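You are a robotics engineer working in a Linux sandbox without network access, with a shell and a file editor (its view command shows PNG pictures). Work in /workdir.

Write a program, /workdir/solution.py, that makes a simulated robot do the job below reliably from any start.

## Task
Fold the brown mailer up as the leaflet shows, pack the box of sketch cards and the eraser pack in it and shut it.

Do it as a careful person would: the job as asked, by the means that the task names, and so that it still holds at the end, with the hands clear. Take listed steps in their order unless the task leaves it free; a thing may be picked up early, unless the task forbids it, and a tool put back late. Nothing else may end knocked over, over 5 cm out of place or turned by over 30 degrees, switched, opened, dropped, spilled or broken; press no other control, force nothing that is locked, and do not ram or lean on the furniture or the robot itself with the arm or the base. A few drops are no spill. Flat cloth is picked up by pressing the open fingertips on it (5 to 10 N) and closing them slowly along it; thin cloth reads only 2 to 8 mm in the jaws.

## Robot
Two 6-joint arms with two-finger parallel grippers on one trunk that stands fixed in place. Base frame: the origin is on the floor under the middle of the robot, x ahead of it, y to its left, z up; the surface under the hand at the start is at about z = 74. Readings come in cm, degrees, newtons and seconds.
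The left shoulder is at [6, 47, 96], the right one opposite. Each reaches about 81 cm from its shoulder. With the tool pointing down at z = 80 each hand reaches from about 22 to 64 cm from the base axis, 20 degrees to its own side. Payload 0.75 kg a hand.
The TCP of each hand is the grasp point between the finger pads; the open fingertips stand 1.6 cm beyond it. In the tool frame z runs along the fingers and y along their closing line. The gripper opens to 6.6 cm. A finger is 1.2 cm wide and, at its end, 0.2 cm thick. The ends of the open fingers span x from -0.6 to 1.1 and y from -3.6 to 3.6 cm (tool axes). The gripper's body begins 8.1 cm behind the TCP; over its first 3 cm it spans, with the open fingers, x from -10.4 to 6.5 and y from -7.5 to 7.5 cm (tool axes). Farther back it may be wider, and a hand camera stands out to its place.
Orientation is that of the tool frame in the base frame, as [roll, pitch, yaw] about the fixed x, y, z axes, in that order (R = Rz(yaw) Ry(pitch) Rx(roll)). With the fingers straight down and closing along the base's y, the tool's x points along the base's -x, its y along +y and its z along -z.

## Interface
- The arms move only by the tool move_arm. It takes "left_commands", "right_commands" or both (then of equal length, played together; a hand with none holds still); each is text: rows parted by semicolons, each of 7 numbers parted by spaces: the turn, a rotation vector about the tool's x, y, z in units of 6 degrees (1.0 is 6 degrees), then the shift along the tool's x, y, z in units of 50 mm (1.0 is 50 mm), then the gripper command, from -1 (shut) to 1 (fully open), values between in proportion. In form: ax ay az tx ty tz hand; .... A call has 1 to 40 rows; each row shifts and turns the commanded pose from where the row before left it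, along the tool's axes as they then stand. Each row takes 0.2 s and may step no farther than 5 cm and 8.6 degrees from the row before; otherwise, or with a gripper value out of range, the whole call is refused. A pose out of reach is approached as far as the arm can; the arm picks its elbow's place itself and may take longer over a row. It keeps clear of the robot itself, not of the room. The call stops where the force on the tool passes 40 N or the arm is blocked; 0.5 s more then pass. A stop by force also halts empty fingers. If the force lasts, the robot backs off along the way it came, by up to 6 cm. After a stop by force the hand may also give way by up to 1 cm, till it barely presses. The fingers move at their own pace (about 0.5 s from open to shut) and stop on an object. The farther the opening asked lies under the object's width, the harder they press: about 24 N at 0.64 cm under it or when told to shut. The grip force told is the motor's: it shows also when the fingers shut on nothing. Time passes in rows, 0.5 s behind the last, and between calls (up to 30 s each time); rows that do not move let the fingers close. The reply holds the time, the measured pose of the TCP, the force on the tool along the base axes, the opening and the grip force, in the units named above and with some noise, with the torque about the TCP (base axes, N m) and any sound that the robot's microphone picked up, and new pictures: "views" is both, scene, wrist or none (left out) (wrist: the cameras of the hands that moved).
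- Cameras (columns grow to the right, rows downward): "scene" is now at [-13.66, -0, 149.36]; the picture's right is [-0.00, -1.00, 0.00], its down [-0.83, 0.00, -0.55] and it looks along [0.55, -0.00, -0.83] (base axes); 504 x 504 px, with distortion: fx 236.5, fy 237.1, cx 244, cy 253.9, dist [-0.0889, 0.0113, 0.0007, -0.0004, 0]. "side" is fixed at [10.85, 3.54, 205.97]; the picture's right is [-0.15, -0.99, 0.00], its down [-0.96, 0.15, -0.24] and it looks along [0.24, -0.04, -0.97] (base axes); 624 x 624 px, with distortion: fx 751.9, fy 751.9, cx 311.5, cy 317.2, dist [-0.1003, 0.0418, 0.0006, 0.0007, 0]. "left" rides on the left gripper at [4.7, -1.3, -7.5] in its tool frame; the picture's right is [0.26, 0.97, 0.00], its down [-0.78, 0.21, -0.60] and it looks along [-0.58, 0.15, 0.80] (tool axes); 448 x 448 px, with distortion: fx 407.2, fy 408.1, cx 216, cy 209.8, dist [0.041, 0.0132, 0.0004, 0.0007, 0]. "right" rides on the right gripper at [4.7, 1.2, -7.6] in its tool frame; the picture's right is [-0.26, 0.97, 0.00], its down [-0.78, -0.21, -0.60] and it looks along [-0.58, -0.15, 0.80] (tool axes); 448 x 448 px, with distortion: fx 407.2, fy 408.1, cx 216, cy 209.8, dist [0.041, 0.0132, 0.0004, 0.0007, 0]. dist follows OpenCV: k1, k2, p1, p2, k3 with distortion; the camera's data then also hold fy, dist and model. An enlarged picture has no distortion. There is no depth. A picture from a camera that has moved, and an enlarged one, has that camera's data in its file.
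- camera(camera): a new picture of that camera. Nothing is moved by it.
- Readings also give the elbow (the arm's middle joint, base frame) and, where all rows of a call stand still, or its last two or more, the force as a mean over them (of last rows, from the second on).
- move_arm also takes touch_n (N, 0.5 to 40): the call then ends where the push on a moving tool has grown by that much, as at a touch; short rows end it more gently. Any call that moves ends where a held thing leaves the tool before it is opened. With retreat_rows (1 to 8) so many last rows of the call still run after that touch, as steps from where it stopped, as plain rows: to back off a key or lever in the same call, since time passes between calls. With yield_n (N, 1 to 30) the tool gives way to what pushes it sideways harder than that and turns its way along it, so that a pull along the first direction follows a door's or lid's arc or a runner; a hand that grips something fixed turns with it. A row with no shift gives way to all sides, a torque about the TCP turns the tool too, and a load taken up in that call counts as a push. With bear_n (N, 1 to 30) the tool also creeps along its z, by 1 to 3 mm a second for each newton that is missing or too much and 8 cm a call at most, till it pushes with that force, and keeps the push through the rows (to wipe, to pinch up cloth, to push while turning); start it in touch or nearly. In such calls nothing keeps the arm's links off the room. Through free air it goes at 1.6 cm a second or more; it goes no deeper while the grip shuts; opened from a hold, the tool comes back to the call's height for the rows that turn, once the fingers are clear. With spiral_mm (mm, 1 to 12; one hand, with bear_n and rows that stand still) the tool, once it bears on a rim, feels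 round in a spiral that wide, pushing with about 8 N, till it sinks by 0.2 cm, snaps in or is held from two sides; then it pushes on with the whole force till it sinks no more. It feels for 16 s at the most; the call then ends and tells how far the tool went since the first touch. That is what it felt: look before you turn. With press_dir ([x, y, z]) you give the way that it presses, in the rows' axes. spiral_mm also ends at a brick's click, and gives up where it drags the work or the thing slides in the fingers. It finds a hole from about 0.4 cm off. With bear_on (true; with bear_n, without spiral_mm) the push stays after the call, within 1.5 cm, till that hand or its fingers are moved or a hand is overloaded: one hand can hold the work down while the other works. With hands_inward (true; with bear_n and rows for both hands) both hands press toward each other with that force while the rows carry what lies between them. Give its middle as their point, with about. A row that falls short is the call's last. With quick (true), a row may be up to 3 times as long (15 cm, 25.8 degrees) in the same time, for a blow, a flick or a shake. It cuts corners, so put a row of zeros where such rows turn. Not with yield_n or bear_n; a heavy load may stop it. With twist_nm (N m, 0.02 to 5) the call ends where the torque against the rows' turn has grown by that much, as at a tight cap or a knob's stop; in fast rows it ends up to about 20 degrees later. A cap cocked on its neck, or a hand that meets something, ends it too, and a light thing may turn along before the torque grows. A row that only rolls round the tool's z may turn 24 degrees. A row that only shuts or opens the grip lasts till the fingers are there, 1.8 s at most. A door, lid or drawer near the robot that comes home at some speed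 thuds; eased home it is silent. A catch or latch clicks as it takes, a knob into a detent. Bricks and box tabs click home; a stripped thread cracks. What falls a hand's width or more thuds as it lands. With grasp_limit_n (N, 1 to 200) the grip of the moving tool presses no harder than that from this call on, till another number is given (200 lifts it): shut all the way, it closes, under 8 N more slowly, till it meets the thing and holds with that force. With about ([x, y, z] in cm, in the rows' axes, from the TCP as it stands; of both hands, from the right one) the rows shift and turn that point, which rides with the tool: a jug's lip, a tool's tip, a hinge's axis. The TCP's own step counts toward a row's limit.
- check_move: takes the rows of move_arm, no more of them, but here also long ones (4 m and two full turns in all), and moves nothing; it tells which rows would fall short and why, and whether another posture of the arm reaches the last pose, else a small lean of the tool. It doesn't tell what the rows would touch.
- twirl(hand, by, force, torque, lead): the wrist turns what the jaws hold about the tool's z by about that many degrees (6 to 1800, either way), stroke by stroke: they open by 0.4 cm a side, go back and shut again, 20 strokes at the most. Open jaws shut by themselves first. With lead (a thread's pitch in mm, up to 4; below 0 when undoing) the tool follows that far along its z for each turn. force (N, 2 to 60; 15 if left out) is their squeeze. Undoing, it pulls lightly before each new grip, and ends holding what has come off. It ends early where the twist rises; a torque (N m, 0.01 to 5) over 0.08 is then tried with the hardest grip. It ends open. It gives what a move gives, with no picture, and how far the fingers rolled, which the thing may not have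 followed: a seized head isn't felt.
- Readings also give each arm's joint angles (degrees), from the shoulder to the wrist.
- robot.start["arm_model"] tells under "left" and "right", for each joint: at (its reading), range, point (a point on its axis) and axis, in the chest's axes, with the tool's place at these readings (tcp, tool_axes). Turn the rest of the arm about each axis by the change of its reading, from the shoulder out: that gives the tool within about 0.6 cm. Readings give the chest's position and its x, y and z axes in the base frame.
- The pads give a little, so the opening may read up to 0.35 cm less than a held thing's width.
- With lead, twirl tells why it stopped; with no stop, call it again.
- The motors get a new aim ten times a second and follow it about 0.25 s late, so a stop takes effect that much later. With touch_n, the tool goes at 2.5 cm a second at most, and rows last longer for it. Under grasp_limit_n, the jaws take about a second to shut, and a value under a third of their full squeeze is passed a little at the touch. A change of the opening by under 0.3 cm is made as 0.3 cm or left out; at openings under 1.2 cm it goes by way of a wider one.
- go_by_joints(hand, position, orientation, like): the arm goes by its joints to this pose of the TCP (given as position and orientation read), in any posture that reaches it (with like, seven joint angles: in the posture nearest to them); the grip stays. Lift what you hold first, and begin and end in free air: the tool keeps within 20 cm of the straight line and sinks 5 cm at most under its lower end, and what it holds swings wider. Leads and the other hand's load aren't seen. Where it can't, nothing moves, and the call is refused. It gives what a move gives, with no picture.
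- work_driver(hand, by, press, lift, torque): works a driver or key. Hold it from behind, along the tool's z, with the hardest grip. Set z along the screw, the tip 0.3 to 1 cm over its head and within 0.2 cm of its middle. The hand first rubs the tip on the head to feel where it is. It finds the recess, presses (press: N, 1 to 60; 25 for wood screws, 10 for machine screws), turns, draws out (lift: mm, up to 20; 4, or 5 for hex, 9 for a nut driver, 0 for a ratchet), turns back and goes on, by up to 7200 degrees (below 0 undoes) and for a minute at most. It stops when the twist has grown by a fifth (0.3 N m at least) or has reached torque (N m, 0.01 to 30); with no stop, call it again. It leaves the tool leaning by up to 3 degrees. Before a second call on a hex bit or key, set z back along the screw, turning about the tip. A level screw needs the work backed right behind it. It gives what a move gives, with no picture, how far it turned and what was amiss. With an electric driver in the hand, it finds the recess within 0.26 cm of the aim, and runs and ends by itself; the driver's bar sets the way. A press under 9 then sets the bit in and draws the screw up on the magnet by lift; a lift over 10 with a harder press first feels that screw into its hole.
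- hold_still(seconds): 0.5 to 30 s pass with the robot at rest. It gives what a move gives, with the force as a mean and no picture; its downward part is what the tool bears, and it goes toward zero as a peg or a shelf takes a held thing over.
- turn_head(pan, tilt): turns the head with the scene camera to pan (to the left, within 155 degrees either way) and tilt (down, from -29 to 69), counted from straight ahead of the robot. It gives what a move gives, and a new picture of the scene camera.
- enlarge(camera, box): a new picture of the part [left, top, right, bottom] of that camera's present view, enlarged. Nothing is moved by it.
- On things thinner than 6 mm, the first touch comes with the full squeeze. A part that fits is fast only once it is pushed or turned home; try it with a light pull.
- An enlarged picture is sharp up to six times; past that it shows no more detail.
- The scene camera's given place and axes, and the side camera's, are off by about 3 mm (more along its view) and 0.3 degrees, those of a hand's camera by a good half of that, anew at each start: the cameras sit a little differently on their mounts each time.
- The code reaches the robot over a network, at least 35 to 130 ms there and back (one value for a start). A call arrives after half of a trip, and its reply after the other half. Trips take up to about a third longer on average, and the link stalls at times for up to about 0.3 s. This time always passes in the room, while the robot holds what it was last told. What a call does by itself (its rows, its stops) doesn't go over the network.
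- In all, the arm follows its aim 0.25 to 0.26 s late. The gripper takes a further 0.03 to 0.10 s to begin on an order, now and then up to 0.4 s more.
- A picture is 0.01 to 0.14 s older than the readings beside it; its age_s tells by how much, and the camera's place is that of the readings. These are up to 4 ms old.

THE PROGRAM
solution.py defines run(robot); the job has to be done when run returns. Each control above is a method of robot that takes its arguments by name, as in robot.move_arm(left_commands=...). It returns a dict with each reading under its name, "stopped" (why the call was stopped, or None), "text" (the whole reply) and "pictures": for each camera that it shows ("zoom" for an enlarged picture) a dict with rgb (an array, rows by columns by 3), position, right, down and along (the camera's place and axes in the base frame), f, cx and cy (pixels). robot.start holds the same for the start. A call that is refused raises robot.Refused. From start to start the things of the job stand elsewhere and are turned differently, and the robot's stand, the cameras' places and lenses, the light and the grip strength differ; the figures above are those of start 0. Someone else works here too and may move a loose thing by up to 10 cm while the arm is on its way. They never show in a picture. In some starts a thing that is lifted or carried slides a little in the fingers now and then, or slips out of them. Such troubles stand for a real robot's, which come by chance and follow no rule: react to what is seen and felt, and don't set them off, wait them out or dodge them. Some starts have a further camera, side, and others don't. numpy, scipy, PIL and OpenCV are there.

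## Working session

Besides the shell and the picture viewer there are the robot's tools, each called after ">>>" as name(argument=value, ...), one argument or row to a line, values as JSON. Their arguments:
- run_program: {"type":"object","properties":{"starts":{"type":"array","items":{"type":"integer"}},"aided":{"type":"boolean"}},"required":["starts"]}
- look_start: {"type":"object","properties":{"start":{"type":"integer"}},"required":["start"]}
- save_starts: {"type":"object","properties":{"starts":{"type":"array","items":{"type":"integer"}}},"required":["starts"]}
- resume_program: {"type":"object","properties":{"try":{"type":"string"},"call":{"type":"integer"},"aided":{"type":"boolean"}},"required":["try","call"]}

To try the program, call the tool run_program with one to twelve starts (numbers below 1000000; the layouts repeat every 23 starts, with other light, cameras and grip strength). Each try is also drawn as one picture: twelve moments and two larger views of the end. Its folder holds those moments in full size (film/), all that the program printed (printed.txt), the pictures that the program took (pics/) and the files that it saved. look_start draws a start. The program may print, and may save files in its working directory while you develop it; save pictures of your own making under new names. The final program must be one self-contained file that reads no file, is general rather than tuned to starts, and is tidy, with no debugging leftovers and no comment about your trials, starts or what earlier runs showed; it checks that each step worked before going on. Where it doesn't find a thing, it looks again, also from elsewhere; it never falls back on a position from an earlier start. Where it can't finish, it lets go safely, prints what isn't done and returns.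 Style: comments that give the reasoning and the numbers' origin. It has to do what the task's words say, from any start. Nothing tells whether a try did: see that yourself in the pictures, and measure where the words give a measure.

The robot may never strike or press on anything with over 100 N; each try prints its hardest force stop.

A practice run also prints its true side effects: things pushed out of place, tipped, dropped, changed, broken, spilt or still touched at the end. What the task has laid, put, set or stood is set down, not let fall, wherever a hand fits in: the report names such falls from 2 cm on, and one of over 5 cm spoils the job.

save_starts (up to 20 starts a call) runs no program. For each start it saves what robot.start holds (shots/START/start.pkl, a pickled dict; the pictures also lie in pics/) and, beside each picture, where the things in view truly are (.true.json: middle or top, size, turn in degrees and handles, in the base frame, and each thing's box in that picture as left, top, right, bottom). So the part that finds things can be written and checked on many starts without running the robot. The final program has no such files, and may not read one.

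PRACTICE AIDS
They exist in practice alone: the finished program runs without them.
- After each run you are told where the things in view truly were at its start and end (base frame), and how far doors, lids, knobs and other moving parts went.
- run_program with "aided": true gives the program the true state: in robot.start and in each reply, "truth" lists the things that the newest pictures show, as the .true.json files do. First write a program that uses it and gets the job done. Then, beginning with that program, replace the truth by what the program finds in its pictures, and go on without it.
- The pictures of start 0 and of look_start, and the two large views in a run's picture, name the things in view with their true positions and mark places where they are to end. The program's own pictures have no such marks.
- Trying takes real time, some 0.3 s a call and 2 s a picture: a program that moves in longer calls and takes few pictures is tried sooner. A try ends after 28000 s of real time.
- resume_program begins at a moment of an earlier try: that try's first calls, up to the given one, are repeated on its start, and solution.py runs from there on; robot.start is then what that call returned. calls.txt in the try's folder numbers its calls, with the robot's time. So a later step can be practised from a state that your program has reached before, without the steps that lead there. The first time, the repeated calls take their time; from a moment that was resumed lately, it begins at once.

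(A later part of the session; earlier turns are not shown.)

```bash
cd /workdir && cat src/d_vision.py src/d_w_fit.py
```

```text
# ---------------------------------------------------------------------------
# Pictures
# ---------------------------------------------------------------------------

class View:
    """A picture with its lens and the camera's given pose."""

    def __init__(self, picture):
        self.rgb = np.asarray(picture["rgb"])
        self.size = self.rgb.shape[0]
        self.f = np.array([picture["f"], picture.get("fy", picture["f"])], float)
        self.centre = np.array([picture["cx"], picture["cy"]], float)
        self.dist = picture.get("dist")
        axes = np.array([picture["right"], picture["down"], picture["along"]], float).T
        self.given = pose(picture["position"], Rotation.from_matrix(axes).as_matrix())
        self.pose = self.given
        smooth = cv2.GaussianBlur(self.rgb.astype(np.float32), (0, 0), 1.0)
        total = smooth.sum(2) + 12
        self.bright = total / 3
        self.warm = (smooth[..., 0] - smooth[..., 1]) / total      # brown card high, green table low
        self.cool = (smooth[..., 2] - smooth[..., 1]) / total
        self.brown = self.warm - 0.8 * self.cool        # high for card alone: green, grey and white come out alike

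    def pixels(self, Q):
        """Where points in the camera's frame show, by OpenCV's lens model."""
        p = Q[..., :2] / np.maximum(Q[..., 2:], 0.5)
        if self.dist is not None:
            k1, k2, p1, p2, k3 = self.dist
            x, y = p[..., 0], p[..., 1]
            r = np.minimum(x * x + y * y, 2.5)
            gain = 1 + r * (k1 + r * (k2 + r * k3))
            p = np.stack([x * gain + 2 * p1 * x * y + p2 * (r + 2 * x * x),
                          y * gain + 2 * p2 * x * y + p1 * (r + 2 * y * y)], -1)
        return p * self.f + self.centre

    def project(self, points):
        return self.pixels(apply(inv(self.pose), points))

    def sixteenths(self, points, scale=1.0):
        """Pixels in the form that OpenCV draws with."""
        return np.round(np.clip((self.project(points) + 0.5) * scale - 0.5, -5e3, 5e3) * 16).astype(np.int32)

    def covered(self, outlines, scale=1.0):
        """A mask of the pixels that lie within some outlines in space."""
        drawn = np.zeros((round(self.size * scale),) * 2, np.uint8)
        for outline in outlines:
            cv2.fillPoly(drawn, [self.sixteenths(outline, scale)], 1, shift=4)
        return drawn > 0

    def borrowed(self, other, mask):
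        """A mask of another enlarged view from the same place, as it lies in this one."""
        K, L = (np.array([[v.f[0], 0, v.centre[0]], [0, v.f[1], v.centre[1]], [0, 0, 1]]) for v in (self, other))
        H = K @ self.given[:3, :3].T @ other.given[:3, :3] @ np.linalg.inv(L)
        return cv2.warpPerspective(mask.astype(np.uint8), H, (self.size, self.size)) > 0


def sample(image, px):
    """The image's values at some pixels; NaN outside it."""
    px = px.astype(np.float32)
    return cv2.remap(image, px[..., 0], px[..., 1], cv2.INTER_LINEAR,
                     borderMode=cv2.BORDER_CONSTANT, borderValue=(np.nan,) * 4)


def blank_rim():
    """Points along the flat blank's cut edges, with their outward normals."""
    scale, shift = 20, np.array([14, 22])
    mask = np.zeros((45 * scale, 45 * scale), np.uint8)
    outlines = [p.outline for p in PANELS.values()] + SLOTS
    for k, outline in enumerate(outlines):
        cv2.fillPoly(mask, [np.round((outline + shift) * scale * 16).astype(np.int32)], int(k < len(PANELS)), shift=4)

    def card(points):
        cell = np.round((points + shift) * scale).astype(int)
        return mask[cell[:, 1], cell[:, 0]] > 0

    points, normals = [], []
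    for outline in outlines:
        for a, b in zip(outline, np.roll(outline, -1, 0)):
            count = int(norm(b - a) / 0.35)
            if count < 2:
                continue
            along = a + (b - a) * ((np.arange(count) + 0.5) / count)[:, None]
            for n in unit([b[1] - a[1], a[0] - b[0]]) * np.array([[1], [-1]]):
                cut = card(along - 0.15 * n) & ~card(along + 0.15 * n) & ~card(along + 0.3 * n)
                points += list(along[cut])
                normals += [n] * int(cut.sum())
    return lift(np.array(points), CARD), lift(np.array(normals), 0)


RIM_POINTS, RIM_NORMALS = blank_rim()


def warmth_levels(view):
    """The warmth of the table and of the card, as the two clusters of the well lit pixels."""
    values = view.warm[view.bright > 0.5 * np.percentile(view.bright, 70)][::7]
    low, high = np.percentile(values, [3, 97])
    for _ in range(8):
        middle = (low + high) / 2
        low, high = np.median(values[values <= middle]), np.median(values[values > middle])
    return float(low), float(high)


# How things differ from the table in warmth and coolness, as read off pictures of them.
GREY = (0.075, 0.035)       # all that is grey or white: the robot, the leaflet, the box of cards
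BLUE = (-0.12, 0.155)       # the eraser pack


class Palette:
    """The colours of table and card in one camera, from a view of the flat blank; each camera has its own cast."""

    def __init__(self, view):
        lit = view.bright > 0.5 * np.percentile(view.bright, 70)
        table, card = (lit & (np.abs(view.warm - level) < 0.02) for level in warmth_levels(view))
        self.warm, self.cool, self.bright, self.brown = (
            float(np.median(image[table])) for image in (view.warm, view.cool, view.bright, view.brown))
        self.card_brown = float(np.median(view.brown[card])) - self.brown

    def card(self, view):
        """1 where the view shows card (or wood), -1 where not."""
        return np.clip(5 * ((view.brown - self.brown) / self.card_brown - 0.6), -1, 1)

    def tinted(self, view, tint=(0.0, 0.0), within=0.04):
        """The same for a colour that differs from the table's by tint in warmth and coolness."""
        off = np.hypot(view.warm - self.warm - tint[0], view.cool - self.cool - tint[1])
        return np.clip(3 * (1 - off / within), -1, 1)

    def clear(self, view):
        """Where no part of the robot, which is grey or nearly black, hides the work."""
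        light = view.bright / self.bright
        robot = (light < 0.85) & (self.tinted(view, GREY, 0.05) > 0)
        robot |= (light < 0.45) & (self.tinted(view, GREY, 0.09) > 0)       # in the dark, colours are less sure
        robot = cv2.morphologyEx((robot & (self.card(view) < 0)).astype(np.uint8), cv2.MORPH_OPEN, np.ones((7, 7)))
        return cv2.dilate(robot, np.ones((7, 7))) == 0


def match_rim(view, C, reach, levels):
    """Seek the blank's edges within reach pixels of where the pose C (blank in camera) shows them.

    Returns the points on the blank, where they are seen, and the edge's normal there.
    """
    low, high = levels
    P = RIM_POINTS.copy()
    P[((inv(C)[:3, 3] - P) * RIM_NORMALS).sum(1) > 0, 2] = 0       # a cut face that shows ends at the table
    Q = apply(C, P)
    px = view.pixels(Q)
    along = view.pixels(apply(C, P + 0.05 * np.cross(Z, RIM_NORMALS))) - px
    n = along[:, ::-1] * [1, -1] / (np.linalg.norm(along, axis=1)[:, None] + 1e-9)
    n *= np.sign((n * (view.pixels(apply(C, P + 0.05 * RIM_NORMALS)) - px)).sum(1))[:, None]
    shown = (Q[:, 2] > 3) & (px > 3).all(1) & (px < view.size - 3).all(1)
    P, px, n = P[shown], px[shown], n[shown]
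    if not len(P):
        return P, px, n
    steps = np.arange(-reach - 2, reach + 2.1, 0.5)
    line = px[:, None] + steps[None, :, None] * n[:, None]
    warm, bright = sample(view.warm, line), sample(view.bright, line)
    middle, dark = (low + high) / 2, 0.3 * np.percentile(view.bright, 70)
    edge = (warm[:, :-8] > middle) & (warm[:, 8:] < middle) & (warm[:, :-8] - warm[:, 8:] > 0.35 * (high - low)) \
        & (np.minimum(bright[:, :-8], bright[:, 8:]) > dark)
    slope = np.nan_to_num(warm[:, 2:-6] - warm[:, 6:-2]) * edge
    peak = (slope > 0.8 * slope.max(1, keepdims=True)) \
        & (np.abs(np.arange(slope.shape[1]) - slope.argmax(1)[:, None]) < 5)
    offset = (slope * peak * steps[4:-4]).sum(1) / ((slope * peak).sum(1) + 1e-9)
    found = slope.max(1) > 0
    return P[found], (px + offset[:, None] * n)[found], n[found]


def blank_edges(view, M, slide):
    """The edge points of the flat blank in a view, as match_rim gives them, from a guess M of its pose.

    The guess may be slide pixels off: its outline is first slid over the picture, then fitted ever closer.
    """
    C = inv(view.pose) @ M
    levels = low, high = warmth_levels(view)
    seen = np.clip((view.warm - (low + high) / 2) / (high - low) * 3, -1, 1) \
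        * (view.bright > 0.4 * np.percentile(view.bright, 70))
    drawn = np.full((view.size + 2 * slide,) * 2, -1, np.float32)
    for panel in PANELS.values():
        Q = apply(C, lift(panel.outline, CARD))
        if Q[:, 2].min() > 2:
            cv2.fillPoly(drawn, [np.round(np.clip(view.pixels(Q), -5e3, 5e3) + slide).astype(np.int32)], 1)
    score = cv2.matchTemplate(drawn, seen.astype(np.float32), cv2.TM_CCORR)
    dy, dx = np.degrees((np.array(np.unravel_index(score.argmax(), score.shape)) - slide) / view.f[0])
    C = nudge([0, 0, 0, dy, -dx, 0]) @ C
    for reach in (25, 18, 12, 8, 5, 4, 3):
        P, px, n = match_rim(view, C, reach, levels)
        if len(P) < 30:
            return P[:0], px[:0], n[:0]
        Q = apply(C, P)
        fit = least_squares(lambda x: ((view.pixels(apply(nudge(x, Q.mean(0)), Q)) - px) * n).sum(1), np.zeros(6),
                            loss="cauchy", f_scale=max(0.5, reach / 5), x_scale=[1, 1, 1, 3, 3, 3], max_nfev=20)
        C = nudge(fit.x, Q.mean(0)) @ C
    good = np.abs(fit.fun) < 1.5
    return P[good], px[good], n[good]


GRID = 0.4          # cell size of maps of the table
GRID_X, GRID_Y = np.meshgrid(np.arange(-10, 105, GRID), np.arange(-75, 75, GRID), indexing="ij")


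def from_above(view, image, z=TABLE):
    """An image of the view as a map of the plane at height z."""
    return np.nan_to_num(sample(image.astype(np.float32), view.project(np.dstack([GRID_X, GRID_Y, 0 * GRID_X + z]))))


def seek(seen, outlines, yaws):
    """Try a flat shape at every place of a map, and at some turns; a band of 2 cm round it must not show its colour.

    Returns the best pose and its score, which is 1 where all agrees.
    """
    half, best = int(np.linalg.norm(np.vstack(outlines), axis=1).max() / GRID) + 6, (None, -np.inf)
    for yaw in yaws:
        drawn = np.zeros((2 * half + 1,) * 2, np.float32)
        for outline in outlines:
            px = (outline @ turn(Z, yaw)[:2, :2].T / GRID + half)[:, ::-1]
            cv2.fillPoly(drawn, [np.round(px).astype(np.int32)], 1)
        score = cv2.matchTemplate(seen, (2 * drawn - cv2.dilate(drawn, np.ones((11, 11)))) / drawn.sum(), cv2.TM_CCORR)
        cell = tuple(np.add(np.unravel_index(score.argmax(), score.shape), half))
        if score.max() > best[1]:
            best = flat_pose(GRID_X[cell], GRID_Y[cell], TABLE, yaw), float(score.max())
    return best


# ---------------------------------------------------------------------------
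# Fitting the half folded mailer, and the things to be packed, to a picture
# ---------------------------------------------------------------------------

NAMES = list(PANELS)
CREASES = NAMES[1:]
OUTLINES = [(k, PANELS[name].outline) for k, name in enumerate(NAMES)]
CHART_SCALE, CHART_SHIFT = 20, np.array([14, 23])


def chart_of_blank():
    """A map of the flat blank that holds each panel's number, and -1 beside them."""
    chart = np.full((46 * CHART_SCALE,) * 2, -1, np.int16)
    for k, outline in OUTLINES + [(-1, slot) for slot in SLOTS]:
        cv2.fillPoly(chart, [np.round((outline + CHART_SHIFT) * CHART_SCALE * 16).astype(np.int32)], k, shift=4)
    return chart


CHART = chart_of_blank()


def owner(points):
    """The number of the panel that each point of the flat blank belongs to."""
    cell = np.clip((points[..., :2] + CHART_SHIFT) * CHART_SCALE + 0.5, 0, len(CHART) - 1).astype(int)
    return CHART[cell[..., 1], cell[..., 0]]


def mailer_lines():
    """Short pieces of the cut edges (on both faces) and of the creases.

    Each has its panel, its middle, its span, and the normals of the two faces that meet in it.
    """
    pieces = []
    for k, outline in OUTLINES + [(0, slot) for slot in SLOTS]:
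        corners = lift(outline, CARD / 2)
        for a, b in zip(corners, np.roll(corners, -1, 0)):
            count = int(np.ceil(norm(b - a) / 0.8))
            for p in a + (b - a) * ((np.arange(count) + 0.5) / count)[:, None]:
                out = np.cross(unit(b - a), Z)
                out = out if owner(p - 0.1 * out) == k else -out
                beyond = owner(p + 0.1 * out)
                if beyond >= 0 and NAMES[beyond] == PANELS[NAMES[k]].parent:
                    pieces.append((k, p, (b - a) / count, Z, -Z, True))
                elif beyond < 0 or PANELS[NAMES[beyond]].parent != NAMES[k]:
                    pieces += [(k, p + face * CARD / 2, (b - a) / count, face, out, False) for face in (Z, -Z)]
    return [np.array(column) for column in zip(*pieces)]


LINE_PANEL, LINE_MIDDLE, LINE_SPAN, LINE_FACE, LINE_OUT, LINE_IS_CREASE = mailer_lines()


def frames_of(M, angles):
    return M @ np.array(list(panel_frames(angles).values()))


def outlines_of(frames):
    return [apply(frames[k], lift(outline, CARD / 2)) for k, outline in OUTLINES]


def hidden(frames, eye, points):
    """Whether a panel lies between the eye and each point."""
    R, t = frames[:, :3, :3], frames[:, None, :3, 3]
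    start, way = (points - t) @ R, (eye - points) @ R
    share = (CARD / 2 - start[..., 2]) / (way[..., 2] + 1e-9)
    met = owner(start + share[..., None] * way) == np.arange(len(frames))[:, None]
    return (met & (share * np.linalg.norm(eye - points, axis=1) > 0.3)).any(0)


class Evidence:
    """What a view says about a shape: where it has edges of each direction, and where the shape's colour.

    Scores count the cm of edge and the square cm of area that agree with the picture, less those that do not.
    """
    TURNS = 12

    def __init__(self, view, colour, known, point):
        self.view, self.eye, self.known = view, view.pose[:3, 3], known
        self.scale = view.f[0] / apply(inv(view.pose), point)[2]        # pixels to a cm
        self.colour = cv2.resize((colour * known).astype(np.float32), None, fx=0.5, fy=0.5,
                                 interpolation=cv2.INTER_AREA)
        slopes = [[cv2.Sobel(image, cv2.CV_32F, *way) / 8 for way in ((1, 0), (0, 1))]
                  for image in (np.log(view.bright + 10), 3 * view.brown)]
        self.sharp = []
        for a in np.arange(self.TURNS) * 180 / self.TURNS:
            across = np.sqrt(sum((gx * sin(a) - gy * cos(a)) ** 2 for gx, gy in slopes))
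            across = np.maximum(0, across - 0.8 * cv2.GaussianBlur(across, (0, 0), 4))     # drops soft shadows
            # An edge counts up to 0.8, and a line drawn where there is none costs 0.2.
            self.sharp.append(((across / (across + 0.04) - 0.2) * known).astype(np.float32))
        self.soften(1.5)

    def soften(self, pixels):
        self.edges = np.array([cv2.GaussianBlur(image, (0, 0), pixels).ravel() for image in self.sharp])

    def lines(self, ends):
        """The lines are drawn into one image, so that an edge counts once however many of them lie on it."""
        px = self.view.sixteenths(ends)
        turns = np.round(np.arctan2(*(px[:, 1] - px[:, 0]).T[::-1]) / np.pi * self.TURNS) % self.TURNS
        drawn = np.zeros((self.view.size,) * 2, np.uint8)
        for k in np.unique(turns):
            cv2.polylines(drawn, px[turns == k], False, int(k) + 1, 2, shift=4)
        at = np.flatnonzero(drawn > 0)
        return float(self.edges[drawn.ravel()[at] - 1, at].sum()) / self.scale / 2

    def area(self, outlines):
        return float(self.colour[self.view.covered(outlines, 0.5)].sum()) * 4 / self.scale ** 2


def climb(score, x, strides, rounds):
    """Change one number at a time for as long as the score rises; each round halves the strides."""
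    x = np.array(x, float)
    best = score(x)
    for share in 0.5 ** np.arange(rounds):
        for _ in range(6):
            before = best
            for stride in np.diag(strides) * share:
                for way in (stride, -stride):
                    reached = best
                    for _ in range(12):
                        tried = score(x + way)
                        if tried <= best:
                            break
                        x, best = x + way, tried
                    if best > reached:
                        break
            if best < before + 0.3:
                break
    return x, best


def moved(M, x):
    """The pose M, slid by x[0] and x[1] along its own axes and turned by x[2]."""
    return M @ flat_pose(x[0], x[1], 0, x[2])


def mailer_score(evidence, M, angles):
    """How well the lines of the model that face the camera, and its area, agree with the picture."""
    frames = frames_of(M, angles)
    R, t = frames[LINE_PANEL, :3, :3], frames[LINE_PANEL, :3, 3]
    middles, spans = np.einsum("nij,nj->ni", R, LINE_MIDDLE) + t, np.einsum("nij,nj->ni", R, LINE_SPAN)
    sight = np.einsum("nij,ni->nj", R, evidence.eye - middles)
    bent = np.abs([angles.get(name, 0) for name in NAMES]) > 25       # a flatter crease hardly shows
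    shown = (bent[LINE_PANEL] | ~LINE_IS_CREASE) & (((sight * LINE_FACE).sum(1) > 0) | ((sight * LINE_OUT).sum(1) > 0))
    shown[shown] = ~hidden(frames, evidence.eye, middles[shown])
    ends = np.stack([middles - spans / 2, middles + spans / 2], 1)[shown]
    return evidence.lines(ends) + 0.7 * evidence.area(outlines_of(frames))


def fit_pose(evidence, M, angles):
    """The mailer's rough pose, with its creases as they are, and what the score has gained by it."""
    evidence.soften(2.5)
    x, best = climb(lambda x: mailer_score(evidence, moved(M, x), angles), np.zeros(3), [1, 1, 3], 3)
    return moved(M, x), best - mailer_score(evidence, M, angles)


def fit_mailer(evidence, M, expected, creases):
    """The mailer's pose and angles. The creases named may have any angle, the others have changed little."""
    def score(M, angles):
        """Where the picture cannot tell, as for a hidden panel, the expected angle wins."""
        doubts = [(0.06 if name in creases else 0.25) * min(abs(angles[name] - expected[name]), 25) for name in CREASES]
        return mailer_score(evidence, M, angles) - sum(doubts)

    def variants(angles, name, stride):
        """The narrow rim shows too little; it is taken to bend as much as the inner wall."""
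        names = [name, ("rim", name[1])] if name[0] == "inner" else [name]
        return [{**angles, **dict.fromkeys(names, a)} for a in range(-32 if "ear" in name[0] else 0, 106, stride)]

    def refine(M, angles, names, stride):
        x, best = climb(lambda x: score(moved(M, x), {**angles, **dict(zip(names, x[3:]))}),
                        [0, 0, 0] + [angles[name] for name in names],
                        stride * np.array([0.07, 0.07, 0.2] + [1] * len(names)), 2)
        return moved(M, x), {**angles, **dict(zip(names, x[3:]))}, best

    def scan(M, angles):
        """Try the first crease over its whole range, each time with the best angles for the others."""
        evidence.soften(1.5)
        states = variants(angles, creases[0], 5)
        for name in creases[1:]:
            states = [max(variants(state, name, 8), key=partial(score, M)) for state in states]
        states = sorted(states, key=partial(score, M))[-4:] + [angles]
        return max((refine(M, state, creases, 4) for state in states), key=lambda fit: fit[2])[:2]

    angles = expected
    for _ in range(3):
        M, before = fit_pose(evidence, M, angles)[0], angles
        if creases:
            M, angles = scan(M, angles)
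        if max(abs(angles[name] - before[name]) for name in CREASES) < 12:
            break
    for blur, stride in ((1.5, 3), (0.6, 1)):
        evidence.soften(blur)
        M, angles, _ = refine(M, angles, [name for name in CREASES if name[0] != "rim"], stride)
    return M, angles


CORNERS = np.array([(a, b, c) for a in (-0.5, 0.5) for b in (-0.5, 0.5) for c in (0, 1)])
# A box's four sides and its top, each wound round its outward normal.
FACES = np.array([(0, 1, 3, 2), (4, 6, 7, 5), (0, 4, 5, 1), (2, 3, 7, 6), (1, 5, 7, 3)])


def faces_of(A, size, eye):
    """The faces of a small box that are turned to the eye."""
    faces = apply(A, CORNERS * size)[FACES]
    return faces[(np.cross(faces[:, 1] - faces[:, 0], faces[:, 2] - faces[:, 1]) * (eye - faces[:, 0])).sum(1) > 0]


def fit_box(evidence, A, size):
    """A small box's pose on the plane that it lies on, from the guess A, and its score."""
    def score(x):
        faces = faces_of(moved(A, x), size, evidence.eye)
        ends = np.stack([faces, np.roll(faces, -1, 1)], 2).reshape(-1, 2, 3)
        return evidence.lines(ends) + evidence.area(faces)

    x = np.zeros(3)
    for blur, stride in ((3, 0.6), (1, 0.1)):
        evidence.soften(blur)
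        x, best = climb(score, x, stride * np.array([1, 1, 12]), 3)
    return moved(A, x), best
```

```bash
cd /workdir && cat src/e_setup.py src/f_sight.py
```

```text
# ---------------------------------------------------------------------------
# Getting about, and calibrating on the flat blank
# ---------------------------------------------------------------------------

HEAD = 0                # stands for the scene camera, as a side does for a hand's camera
ENOUGH_EDGE = 80        # points on the blank's edge that make a view worth using: some 28 cm of it


class Setup:
    """What is known of the robot and the mailer, and the motions that all steps share."""

    def __init__(self, robot):
        self.robot = robot
        self.arms = Arms(robot)
        self.M = None                   # the mailer's pose
        self.angles = {name: 0.0 for name in PANELS if name != "floor"}     # its creases' angles
        self.latched = set()            # the sides whose walls were felt to be home
        self.head_fix = np.eye(4)       # the scene camera's true pose in the frame of its given one
        self.palettes = {}              # by camera

    def place(self, side, u, v, w, R):
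        """A hand pose in the mailer's frame; v counts toward the given side."""
        return self.M @ pose([u, side * v, w], R)

    def along(self, side, u, v, w):
        """A vector in the mailer's frame; v counts toward the given side."""
        return self.M[:3, :3] @ [u, side * v, w]

    def parked(self, side):
        """Here a hand hides nothing of the work from the scene camera."""
        return pose([32, side * 27, 104], aim(side, 10, 0, -60))

    def park(self, *sides):
        self.arms.move({s: self.arms[s].swing(self.parked(s)) for s in sides or SIDES})

    def leave(self, ways, **options):
        """Go by some waypoints to the parking places, without turning the hands further."""
        self.arms.move({s: way + [pose(self.parked(s)[:3, 3], way[-1][:3, :3])] for s, way in ways.items()}, **options)

    def come(self, ways, opening):
        """Turn each hand at its parking place, then go through its waypoints, which lie in free air."""
        turns = {s: self.arms[s].swing(pose(self.parked(s)[:3, 3], ways[s][0][:3, :3])) for s in ways}
        count = max(map(len, turns.values()))
        self.arms.move({s: turns[s] + turns[s][-1:] * (count - len(turns[s])) + ways[s] for s in ways},
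                       grip={s: opening for s in ways}, free=True)
        self.expect_at(*ways)
        self.expect_unmoved()

    def expect_at(self, *sides, within=1.0):
        """In free air a hand ends within 4 mm of its goal; one that is much farther off has met something."""
        for s in sides:
            if norm(self.arms[s].lag) > within:
                raise Trouble("the %s hand did not get where it was meant to" % NAME[s])

    def pinch(self, *sides):
        """Shut the fingers on a panel."""
        self.arms.move({}, grip={s: 0 for s in sides}, rest=2)
        self.expect_card(*sides)

    def expect_card(self, *sides):
        """The board reads a little thinner than it is, or thicker while it lies askew; empty fingers read 0."""
        if not all(0.1 < self.arms[s].width < 1.0 for s in sides):
            raise Trouble("a hand has no hold of the board")

    def hold(self, side, T, opening=0.0):
        """Hold the mailer down with the fingertips at T; the friction of 14 N outweighs what folding takes."""
        self.come({side: [shifted(T, 9 * Z), shifted(T, 1.2 * Z)]}, opening)
        self.arms.move({side: [T, T]}, push={side: [0 * Z, -14 * Z]}, speed=0.6)
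        self.expect_at(side)

    def unhold(self, side):
        T = self.arms[side].goal
        self.leave({side: [T, shifted(T, 1.2 * Z), shifted(T, 8 * Z - 3 * T[:3, 2])]}, push={side: 0 * Z})

    def withdraw(self):
        """After a mishap: stop pushing, let go, back out and park; a hand that holds the mailer down goes last."""
        if self.arms.carrying:
            with contextlib.suppress(Trouble):
                self.lower_load()
        for s in sorted(SIDES, key=lambda s: norm(self.arms[s].push)):
            hand = self.arms[s]
            if norm(hand.now[:3, 3] - self.parked(s)[:3, 3]) < 3:
                continue
            T, loose = hand.now, min(OPEN, hand.width + 1)
            out = T @ pose(-6 * Z)
            up = shifted(out, max(0, TABLE + 20 - out[2, 3]) * Z)       # over the open lid
            for way, grip in (([T, T], [hand.opening, loose]), (out, loose), (up, loose)):
                with contextlib.suppress(Trouble):
                    self.arms.move({s: way}, grip={s: grip}, push={s: 0 * Z}, speed=1.2, grasp_limit_n=200)
            with contextlib.suppress(Trouble):
                self.leave({s: [hand.goal]})
        self.park()
        self.arms.settle()

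    def lower_load(self):
        """Lower a carried thing till it rests on something, unless it has left the fingers."""
        hand, self.arms.carrying = self.arms[self.arms.carrying], None
        while hand.width > 3 and hand.lag[2] > -0.5 and hand.goal[2, 3] > TABLE + 0.7:
            self.arms.move({hand.side: shifted(hand.goal, -0.6 * Z)}, rest=1)

    def zoom(self, points, margin):
        """An enlarged scene picture of some points, with a margin in cm round them."""
        px = self.head.project(np.reshape(points, (-1, 3)))
        low, high = px.min(0), px.max(0)
        half = (high - low).max() / 2 + margin * self.head.f[0] / 92        # the work is some 92 cm from the camera
        half = np.clip(half, self.head.size / 12, self.head.size / 2)       # more than six times shows no more
        x, y = np.clip((low + high) / 2, half, self.head.size - half)
        box = [int(round(n)) for n in (x - half, y - half, x + half, y + half)]
        view = View(self.robot.enlarge(camera="scene", box=box)["pictures"]["zoom"])
        view.pose = view.given @ self.head_fix
        return view

    def overview(self):
        """A picture of all the table that the hands can reach."""
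        return self.zoom([47, 0, TABLE], 56)

    def hand_view(self, side, reply=None):
        """The picture of a hand's camera from a reply, or a new one, with the camera's true pose."""
        hand = self.arms[side]
        reply = reply or self.robot.camera(camera=hand.name)
        view = View(reply["pictures"][hand.name])
        view.q, view.on_hand = hand.q_read, inv(hand.reading) @ view.given
        view.pose = hand.now @ view.on_hand @ hand.mount
        return view

    def find_blank(self):
        """Clear the view and seek the flat blank's outline; where it is not seen, turn the head and look wider."""
        self.arms.move({s: shifted(self.arms[s].now, max(0, TABLE + 26 - self.arms[s].now[2, 3]) * Z) for s in SIDES},
                       grip={s: OPEN for s in SIDES})
        self.park()
        for tilt, margin in ((54, 42), (62, 56), (44, 56)):
            self.head = View(self.robot.turn_head(pan=0, tilt=tilt)["pictures"]["scene"])
            view = self.zoom([42, 0, TABLE], margin)
            card = from_above(view, Palette(view).card(view))
            self.M, score = seek(card, [outline for _, outline in OUTLINES], range(-90, 91, 3))
            if score > 0.6:
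                return
        raise Trouble("the flat mailer was not found")

    def measure_blank(self):
        """Refine the flat blank's pose in a scene picture; returns the view and the edges found in it."""
        view = self.zoom(apply(self.M, [7, 0, 0]), 25)
        P, px, n = blank_edges(view, self.M, slide=15)
        if len(P) > ENOUGH_EDGE:
            fit = least_squares(lambda x: ((view.project(apply(moved(self.M, x), P)) - px) * n).sum(1), np.zeros(3),
                                loss="cauchy")
            self.M = moved(self.M, fit.x)
        return view, (P, px, n)

    def hand_shots(self, side):
        """Views of the blank, with its edges in them, from six postures that differ as much as the work's will."""
        shots = []
        for u, v, height, out, back, spin in (
                (2, 9, 21, 8, -5, 25), (4, 6, 15, 32, -12, -25), (1, 5, 22, 5, 0, -55),
                (0, 6, 12, 15, -22, -95), (-2, 8, 17, 20, 8, -140), (2, 9, 14, 5, 20, -100)):
            R = aim(side, out, back, spin)
            look = R @ [-0.58, 0, 0.8]          # the camera's axis; it sits 4.7 beside and 9.1 behind the fingertips
            target = self.M[:3, 3] + [u, side * v, 0]
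            target[1] = side * max(side * target[1], 3)
            tip = target + look * (height + 8) / look[2] - R @ [4.7, 0, -9.1]
            tip[:2] = np.clip(tip[0], 26, 44), side * np.clip(side * tip[1], 0, 20)     # short of the easel
            view = self.hand_view(side, self.arms.move({side: pose(tip, R)}, free=True, views="wrist"))
            edges = blank_edges(view, self.M, slide=70)         # a hand may truly stand 10 degrees off its reading
            if len(edges[0]) > ENOUGH_EDGE:
                shots.append((view, edges))
        self.park(side)
        return shots

    def calibrate(self):
        """Find the arms' joint offsets and the cameras' true poses from their views of the flat blank.

        The readings alone put the fingertips up to 2 cm off; after this, hands and cameras agree to about 2 mm.
        """
        for _ in range(3):
            self.find_blank()
            self.measure_blank()
            before, shots = self.M, {s: self.hand_shots(s) for s in SIDES}
            view, edges = self.measure_blank()
            shots[HEAD] = [(view, edges)]
            unmoved = len(edges[0]) > ENOUGH_EDGE and norm(self.M - before) < 0.2
            if unmoved and min(len(shots[s]) for s in SIDES) >= 3:
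                break
        else:
            raise Trouble("the cameras got no steady view of the flat mailer")
        # The unknowns: the blank's pose, the scene camera's, and for each arm six offsets and its camera's pose.
        part = {HEAD: slice(3, 9), LEFT: slice(9, 21), RIGHT: slice(21, 33)}
        # How far off each unknown is likely to be: the cameras as specified, the wrist's joints by some degrees.
        spread = np.r_[.3, .3, .6, .3, .3, .3, np.tile([1, .3, .3, 3, 3, 3, .15, .15, .4, .2, .2, .2], 2)]

        def misses(x):
            out = [x[3:] / spread]
            for s, views in shots.items():
                y = x[part[s]]
                for view, (P, px, n) in views:
                    camera = view.given if s == HEAD else self.arms[s].forward(view.q + y[:6]) @ view.on_hand
                    seen = view.pixels(apply(inv(camera @ nudge(y[-6:])) @ moved(self.M, x), P[::2]))
                    out.append(0.3 * ((seen - px[::2]) * n[::2]).sum(1))        # neighbours share their errors
            return np.concatenate(out)

        x = least_squares(misses, least_squares(misses, np.zeros(33), max_nfev=12).x, loss="soft_l1", max_nfev=12).x
        self.M, self.head_fix = moved(self.M, x), nudge(x[part[HEAD]])
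        for s in SIDES:
            self.arms[s].offsets, self.arms[s].mount = x[part[s]][:6], nudge(x[part[s]][6:])
        self.palettes = {s: Palette(max(views, key=lambda shot: len(shot[1][0]))[0]) for s, views in shots.items()}


# ---------------------------------------------------------------------------
# Looking at the room, the mailer and the things to be packed
# ---------------------------------------------------------------------------

class Item:
    """A thing to be packed.

    side is the hand that takes it. tint and brightness, against the table's, tell it from the grey
    robot and the dark blue cup. waits is where it is set aside (x, y, yaw), clear of the hands' ways
    and handy for packing; goes is its place in the tray (u, v).
    """

    def __init__(self, name, size, side, tint, brightness, waits, goes):
        self.name, self.size, self.side = name, np.array(size), side
        self.tint, self.brightness = tint, brightness
        self.waits, self.goes = waits, goes
        self.pose, self.on_edge = None, False
        self.missed_at = None           # where a hand's camera last failed to see it

    def colour(self, view, palette):
        """1 where the view has the thing's tint, -1 where not."""
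        return palette.tinted(view, self.tint, 0.62 * norm(self.tint))

    def shape(self, on_edge):
        return self.size[[0, 2, 1]] if on_edge else self.size


def make_items():
    """They lie side by side in the tray, with a finger's room between them and 2.5 cm left for each wing."""
    return (Item("the box of sketch cards", (9.2, 5.6, 1.8), RIGHT, GREY, 1.05, (50, -38, -25), (0.35, -2.4)),
            Item("the eraser pack", (5.6, 4.0, 1.8), LEFT, BLUE, 0.68, (27.5, 33, 80), (0.35, 3.4)))


# The creases that are fitted together; each group's first one carries the others.
GROUPS = ([[name] + [(name + " ear", s) for s in SIDES] for name in ("back", "front")]
          + [[("outer", s), ("inner", s)] for s in SIDES] + [["lid", "tuck"] + [("wing", s) for s in SIDES]])


class Sight(Setup):
    """Keeps the model true to the pictures."""

    def survey(self):
        """Measure where the table begins, and where the easel to the left and the leaflet behind the work stand."""
        view, palette = self.overview(), self.palettes[HEAD]
        blank = cv2.dilate(view.covered(outlines_of(frames_of(self.M, {}))).astype(np.uint8), np.ones((5, 5))) > 0
        wood = (palette.card(view) > 0) & ~blank
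        # The easel and the leaflet's drawings are brown too, and are not to be taken for the mailer later.
        self.backdrop = view, cv2.dilate(wood.astype(np.uint8), np.ones((4, 4)))

        def least(values, where, out_of_the_way):
            return float(values[where].min()) if where.any() else out_of_the_way

        easel = cv2.morphologyEx(from_above(view, wood), cv2.MORPH_OPEN, np.ones((5, 5))) > 0.5
        easel &= (GRID_X > 30) & (GRID_X < 57) & (GRID_Y > 15)
        self.easel_y = least(GRID_Y, easel, 70.0)
        self.easel_x = least(GRID_X, easel & (GRID_Y < self.easel_y + 8), 85.0)
        white = from_above(view, (palette.tinted(view, GREY) > 0) & (view.bright > 1.2 * palette.bright))
        white = (white * (GRID_Y < self.easel_y)).sum(1) * GRID > 20        # wider than the things to be packed
        self.leaflet_x = least(GRID_X[:, 0], white & (GRID_X[:, 0] > 55), 85.0)
        green = from_above(view, (palette.tinted(view) > 0) & (view.bright > 0.6 * palette.bright))
        self.table_x = least(GRID_X[:, 0], (green * (GRID_Y > 15)).sum(1) * GRID > 12, 0.0)

    def room(self, P):
        """How far the nearest of some points keeps from the easel, the things beside it and the leaflet.

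        Each is taken as a box of its size, counted from the easel's near right corner.
        """
        x, y, z = (P - [self.easel_x, self.easel_y, TABLE]).T
        return min(np.maximum.reduce([-x, x - 13, -y, z - 4.5]).min(),          # the easel's foot
                   np.maximum.reduce([7.5 - x, x - 12, -y, z - 16.5]).min(),    # its board
                   np.maximum.reduce([-13 - x, 9 - y, z - 6.5]).min(),          # the cup before it
                   np.maximum(22 - y, z - 7).min(),                             # what lies farther left
                   (self.leaflet_x + 0.3 * z - P[:, 0]).min())                  # the leaflet leans back

    def card_evidence(self, M, angles, margin=3.5):
        view, palette = self.zoom(np.vstack(outlines_of(frames_of(M, angles))), margin), self.palettes[HEAD]
        return Evidence(view, palette.card(view), palette.clear(view) & ~view.borrowed(*self.backdrop), M[:3, 3])

    def misfit(self, evidence, M, angles):
        """The area of card that shows beside the model, and of table that shows within it, by over 4 mm."""
        view, palette = evidence.view, self.palettes[HEAD]
        covered = view.covered(outlines_of(frames_of(M, angles))).astype(np.uint8)
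        slack = np.ones((2 * round(0.4 * evidence.scale) + 1,) * 2)
        wrong = (cv2.dilate(covered, slack) == 0) & (palette.card(view) > 0) \
            | (cv2.erode(covered, slack) > 0) & (palette.tinted(view) > 0)
        return (wrong & evidence.known).sum() / evidence.scale ** 2

    def stand_aside(self, by):
        """Move the hands outward (or inward) from their parking places, as they may hide something."""
        self.park()
        self.arms.move({s: shifted(self.parked(s), [2, s * by, 5]) for s in SIDES})

    def look(self, creases=()):
        """Measure the mailer's pose and angles anew.

        Where the model does not fit to within half an ear's area, look wider, doubt all creases,
        and at last look with the hands elsewhere.
        """
        M, angles = self.M, self.angles
        for aside in (0, 10):
            if aside:
                self.stand_aside(aside)
            for margin, groups in ((3.5, [creases]), (3.5, [creases]), (16, GROUPS), (3.5, GROUPS)):
                evidence, before = self.card_evidence(M, angles, margin), M
                for group in groups:
                    M, angles = fit_mailer(evidence, M, angles, group)
                if margin < 5 and norm(M[:3, 3] - before[:3, 3]) < 2.5 and self.misfit(evidence, M, angles) < 15:
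                    self.M, self.angles = M, angles
                    return
        raise Trouble("the mailer is not in a shape that is recognised")

    def expect_unmoved(self):
        """Someone may have moved the mailer while the hands were on their way, unless one of them holds it down."""
        if not any(hand.push.any() for hand in self.arms.hands.values()):
            M, gain = fit_pose(self.card_evidence(self.M, self.angles), self.M, self.angles)
            if gain > 10 and (norm(M[:3, 3] - self.M[:3, 3]) > 0.7 or abs(yaw_of(inv(self.M) @ M)) > 3.5):
                raise Trouble("the mailer has been moved")

    def in_tray(self, A):
        u, v, _ = (inv(self.M) @ A)[:3, 3]
        return self.angles["front"] > 60 and abs(u) < HALF_U and abs(v) < HALF_V

    def search_views(self, side):
        """Ever other views of the table, with their cameras: the head's, then a hand's, which sees behind the lid."""
        yield HEAD, self.overview()
        for aside in (10, -9):
            self.stand_aside(aside)
            yield HEAD, self.overview()
        for s in (side, -side):
            for x, y, spin in ((32, 27, 0), (42, 24, -60)):
                way = self.arms[s].swing(pose([x, s * y, TABLE + 30], aim(s, 5, 0, spin)))
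                yield s, self.hand_view(s, self.arms.move({s: way}, free=True, views="wrist"))
            self.park()

    def find(self, item):
        """Note where a thing lies: roughly by its colour in a map of the table, then finely by its edges."""
        for tries, (camera, view) in enumerate(self.search_views(item.side)):
            palette = self.palettes[camera]
            seen = (item.colour(view, palette) > 0) & (view.bright > item.brightness * palette.bright)
            seen = from_above(view, seen, TABLE + item.size[2])
            seen *= (GRID_X > PLATE_X + 3) & (GRID_X < self.leaflet_x - 1.5)
            seen *= (GRID_Y < self.easel_y - 1) | (GRID_X < self.easel_x)
            A, score = seek(seen, [(CORNERS * item.size)[FACES[-1], :2]], range(0, 180, 15))
            # In full view a thing scores 0.6 to 0.9. The tray's walls may hide half of it; a hand can make way.
            if score > (0.25 if tries or self.in_tray(A) else 0.55):
                break
        else:
            raise Trouble("%s was not found" % item.name)
        if camera == HEAD:
            view = self.zoom(A[:3, 3], 12)
        known = palette.clear(view)
        if self.in_tray(A):
            A = shifted(A, CARD * Z)
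            known &= ~view.covered([outlines_of(frames_of(self.M, self.angles))[NAMES.index("front")]])
        evidence = Evidence(view, item.colour(view, palette), known, A[:3, 3])
        fits = [(*fit_box(evidence, moved(A, [0, 0, yaw]), item.shape(on_edge)), on_edge)
                for on_edge in (False, True) for yaw in (0, 60, 120)]
        item.pose, _, item.on_edge = max(fits, key=lambda fit: fit[1] - 4 * fit[2])     # in doubt, it lies flat
        if tries:
            self.park()

    def close_look(self, item):
        """A thing's pose as the hand above it sees it: the open fingers clear the box of cards by only 5 mm."""
        view, palette = self.hand_view(item.side), self.palettes[item.side]
        evidence = Evidence(view, item.colour(view, palette), palette.clear(view), item.pose[:3, 3])
        A, score = fit_box(evidence, item.pose, item.shape(item.on_edge))
        if score > 0.4 * item.shape(item.on_edge)[:2].prod() and norm(A[:3, 3] - item.pose[:3, 3]) < 2 \
                and abs(yaw_of(inv(item.pose) @ A)) < 15:
            return A
        if item.missed_at is not None and norm(item.missed_at - item.pose[:3, 3]) < 0.7:
            return item.pose            # the scene camera has found it there again: a wall hides it from the hand
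        item.missed_at = item.pose[:3, 3]
        raise Trouble("%s is not where it was seen" % item.name)
```

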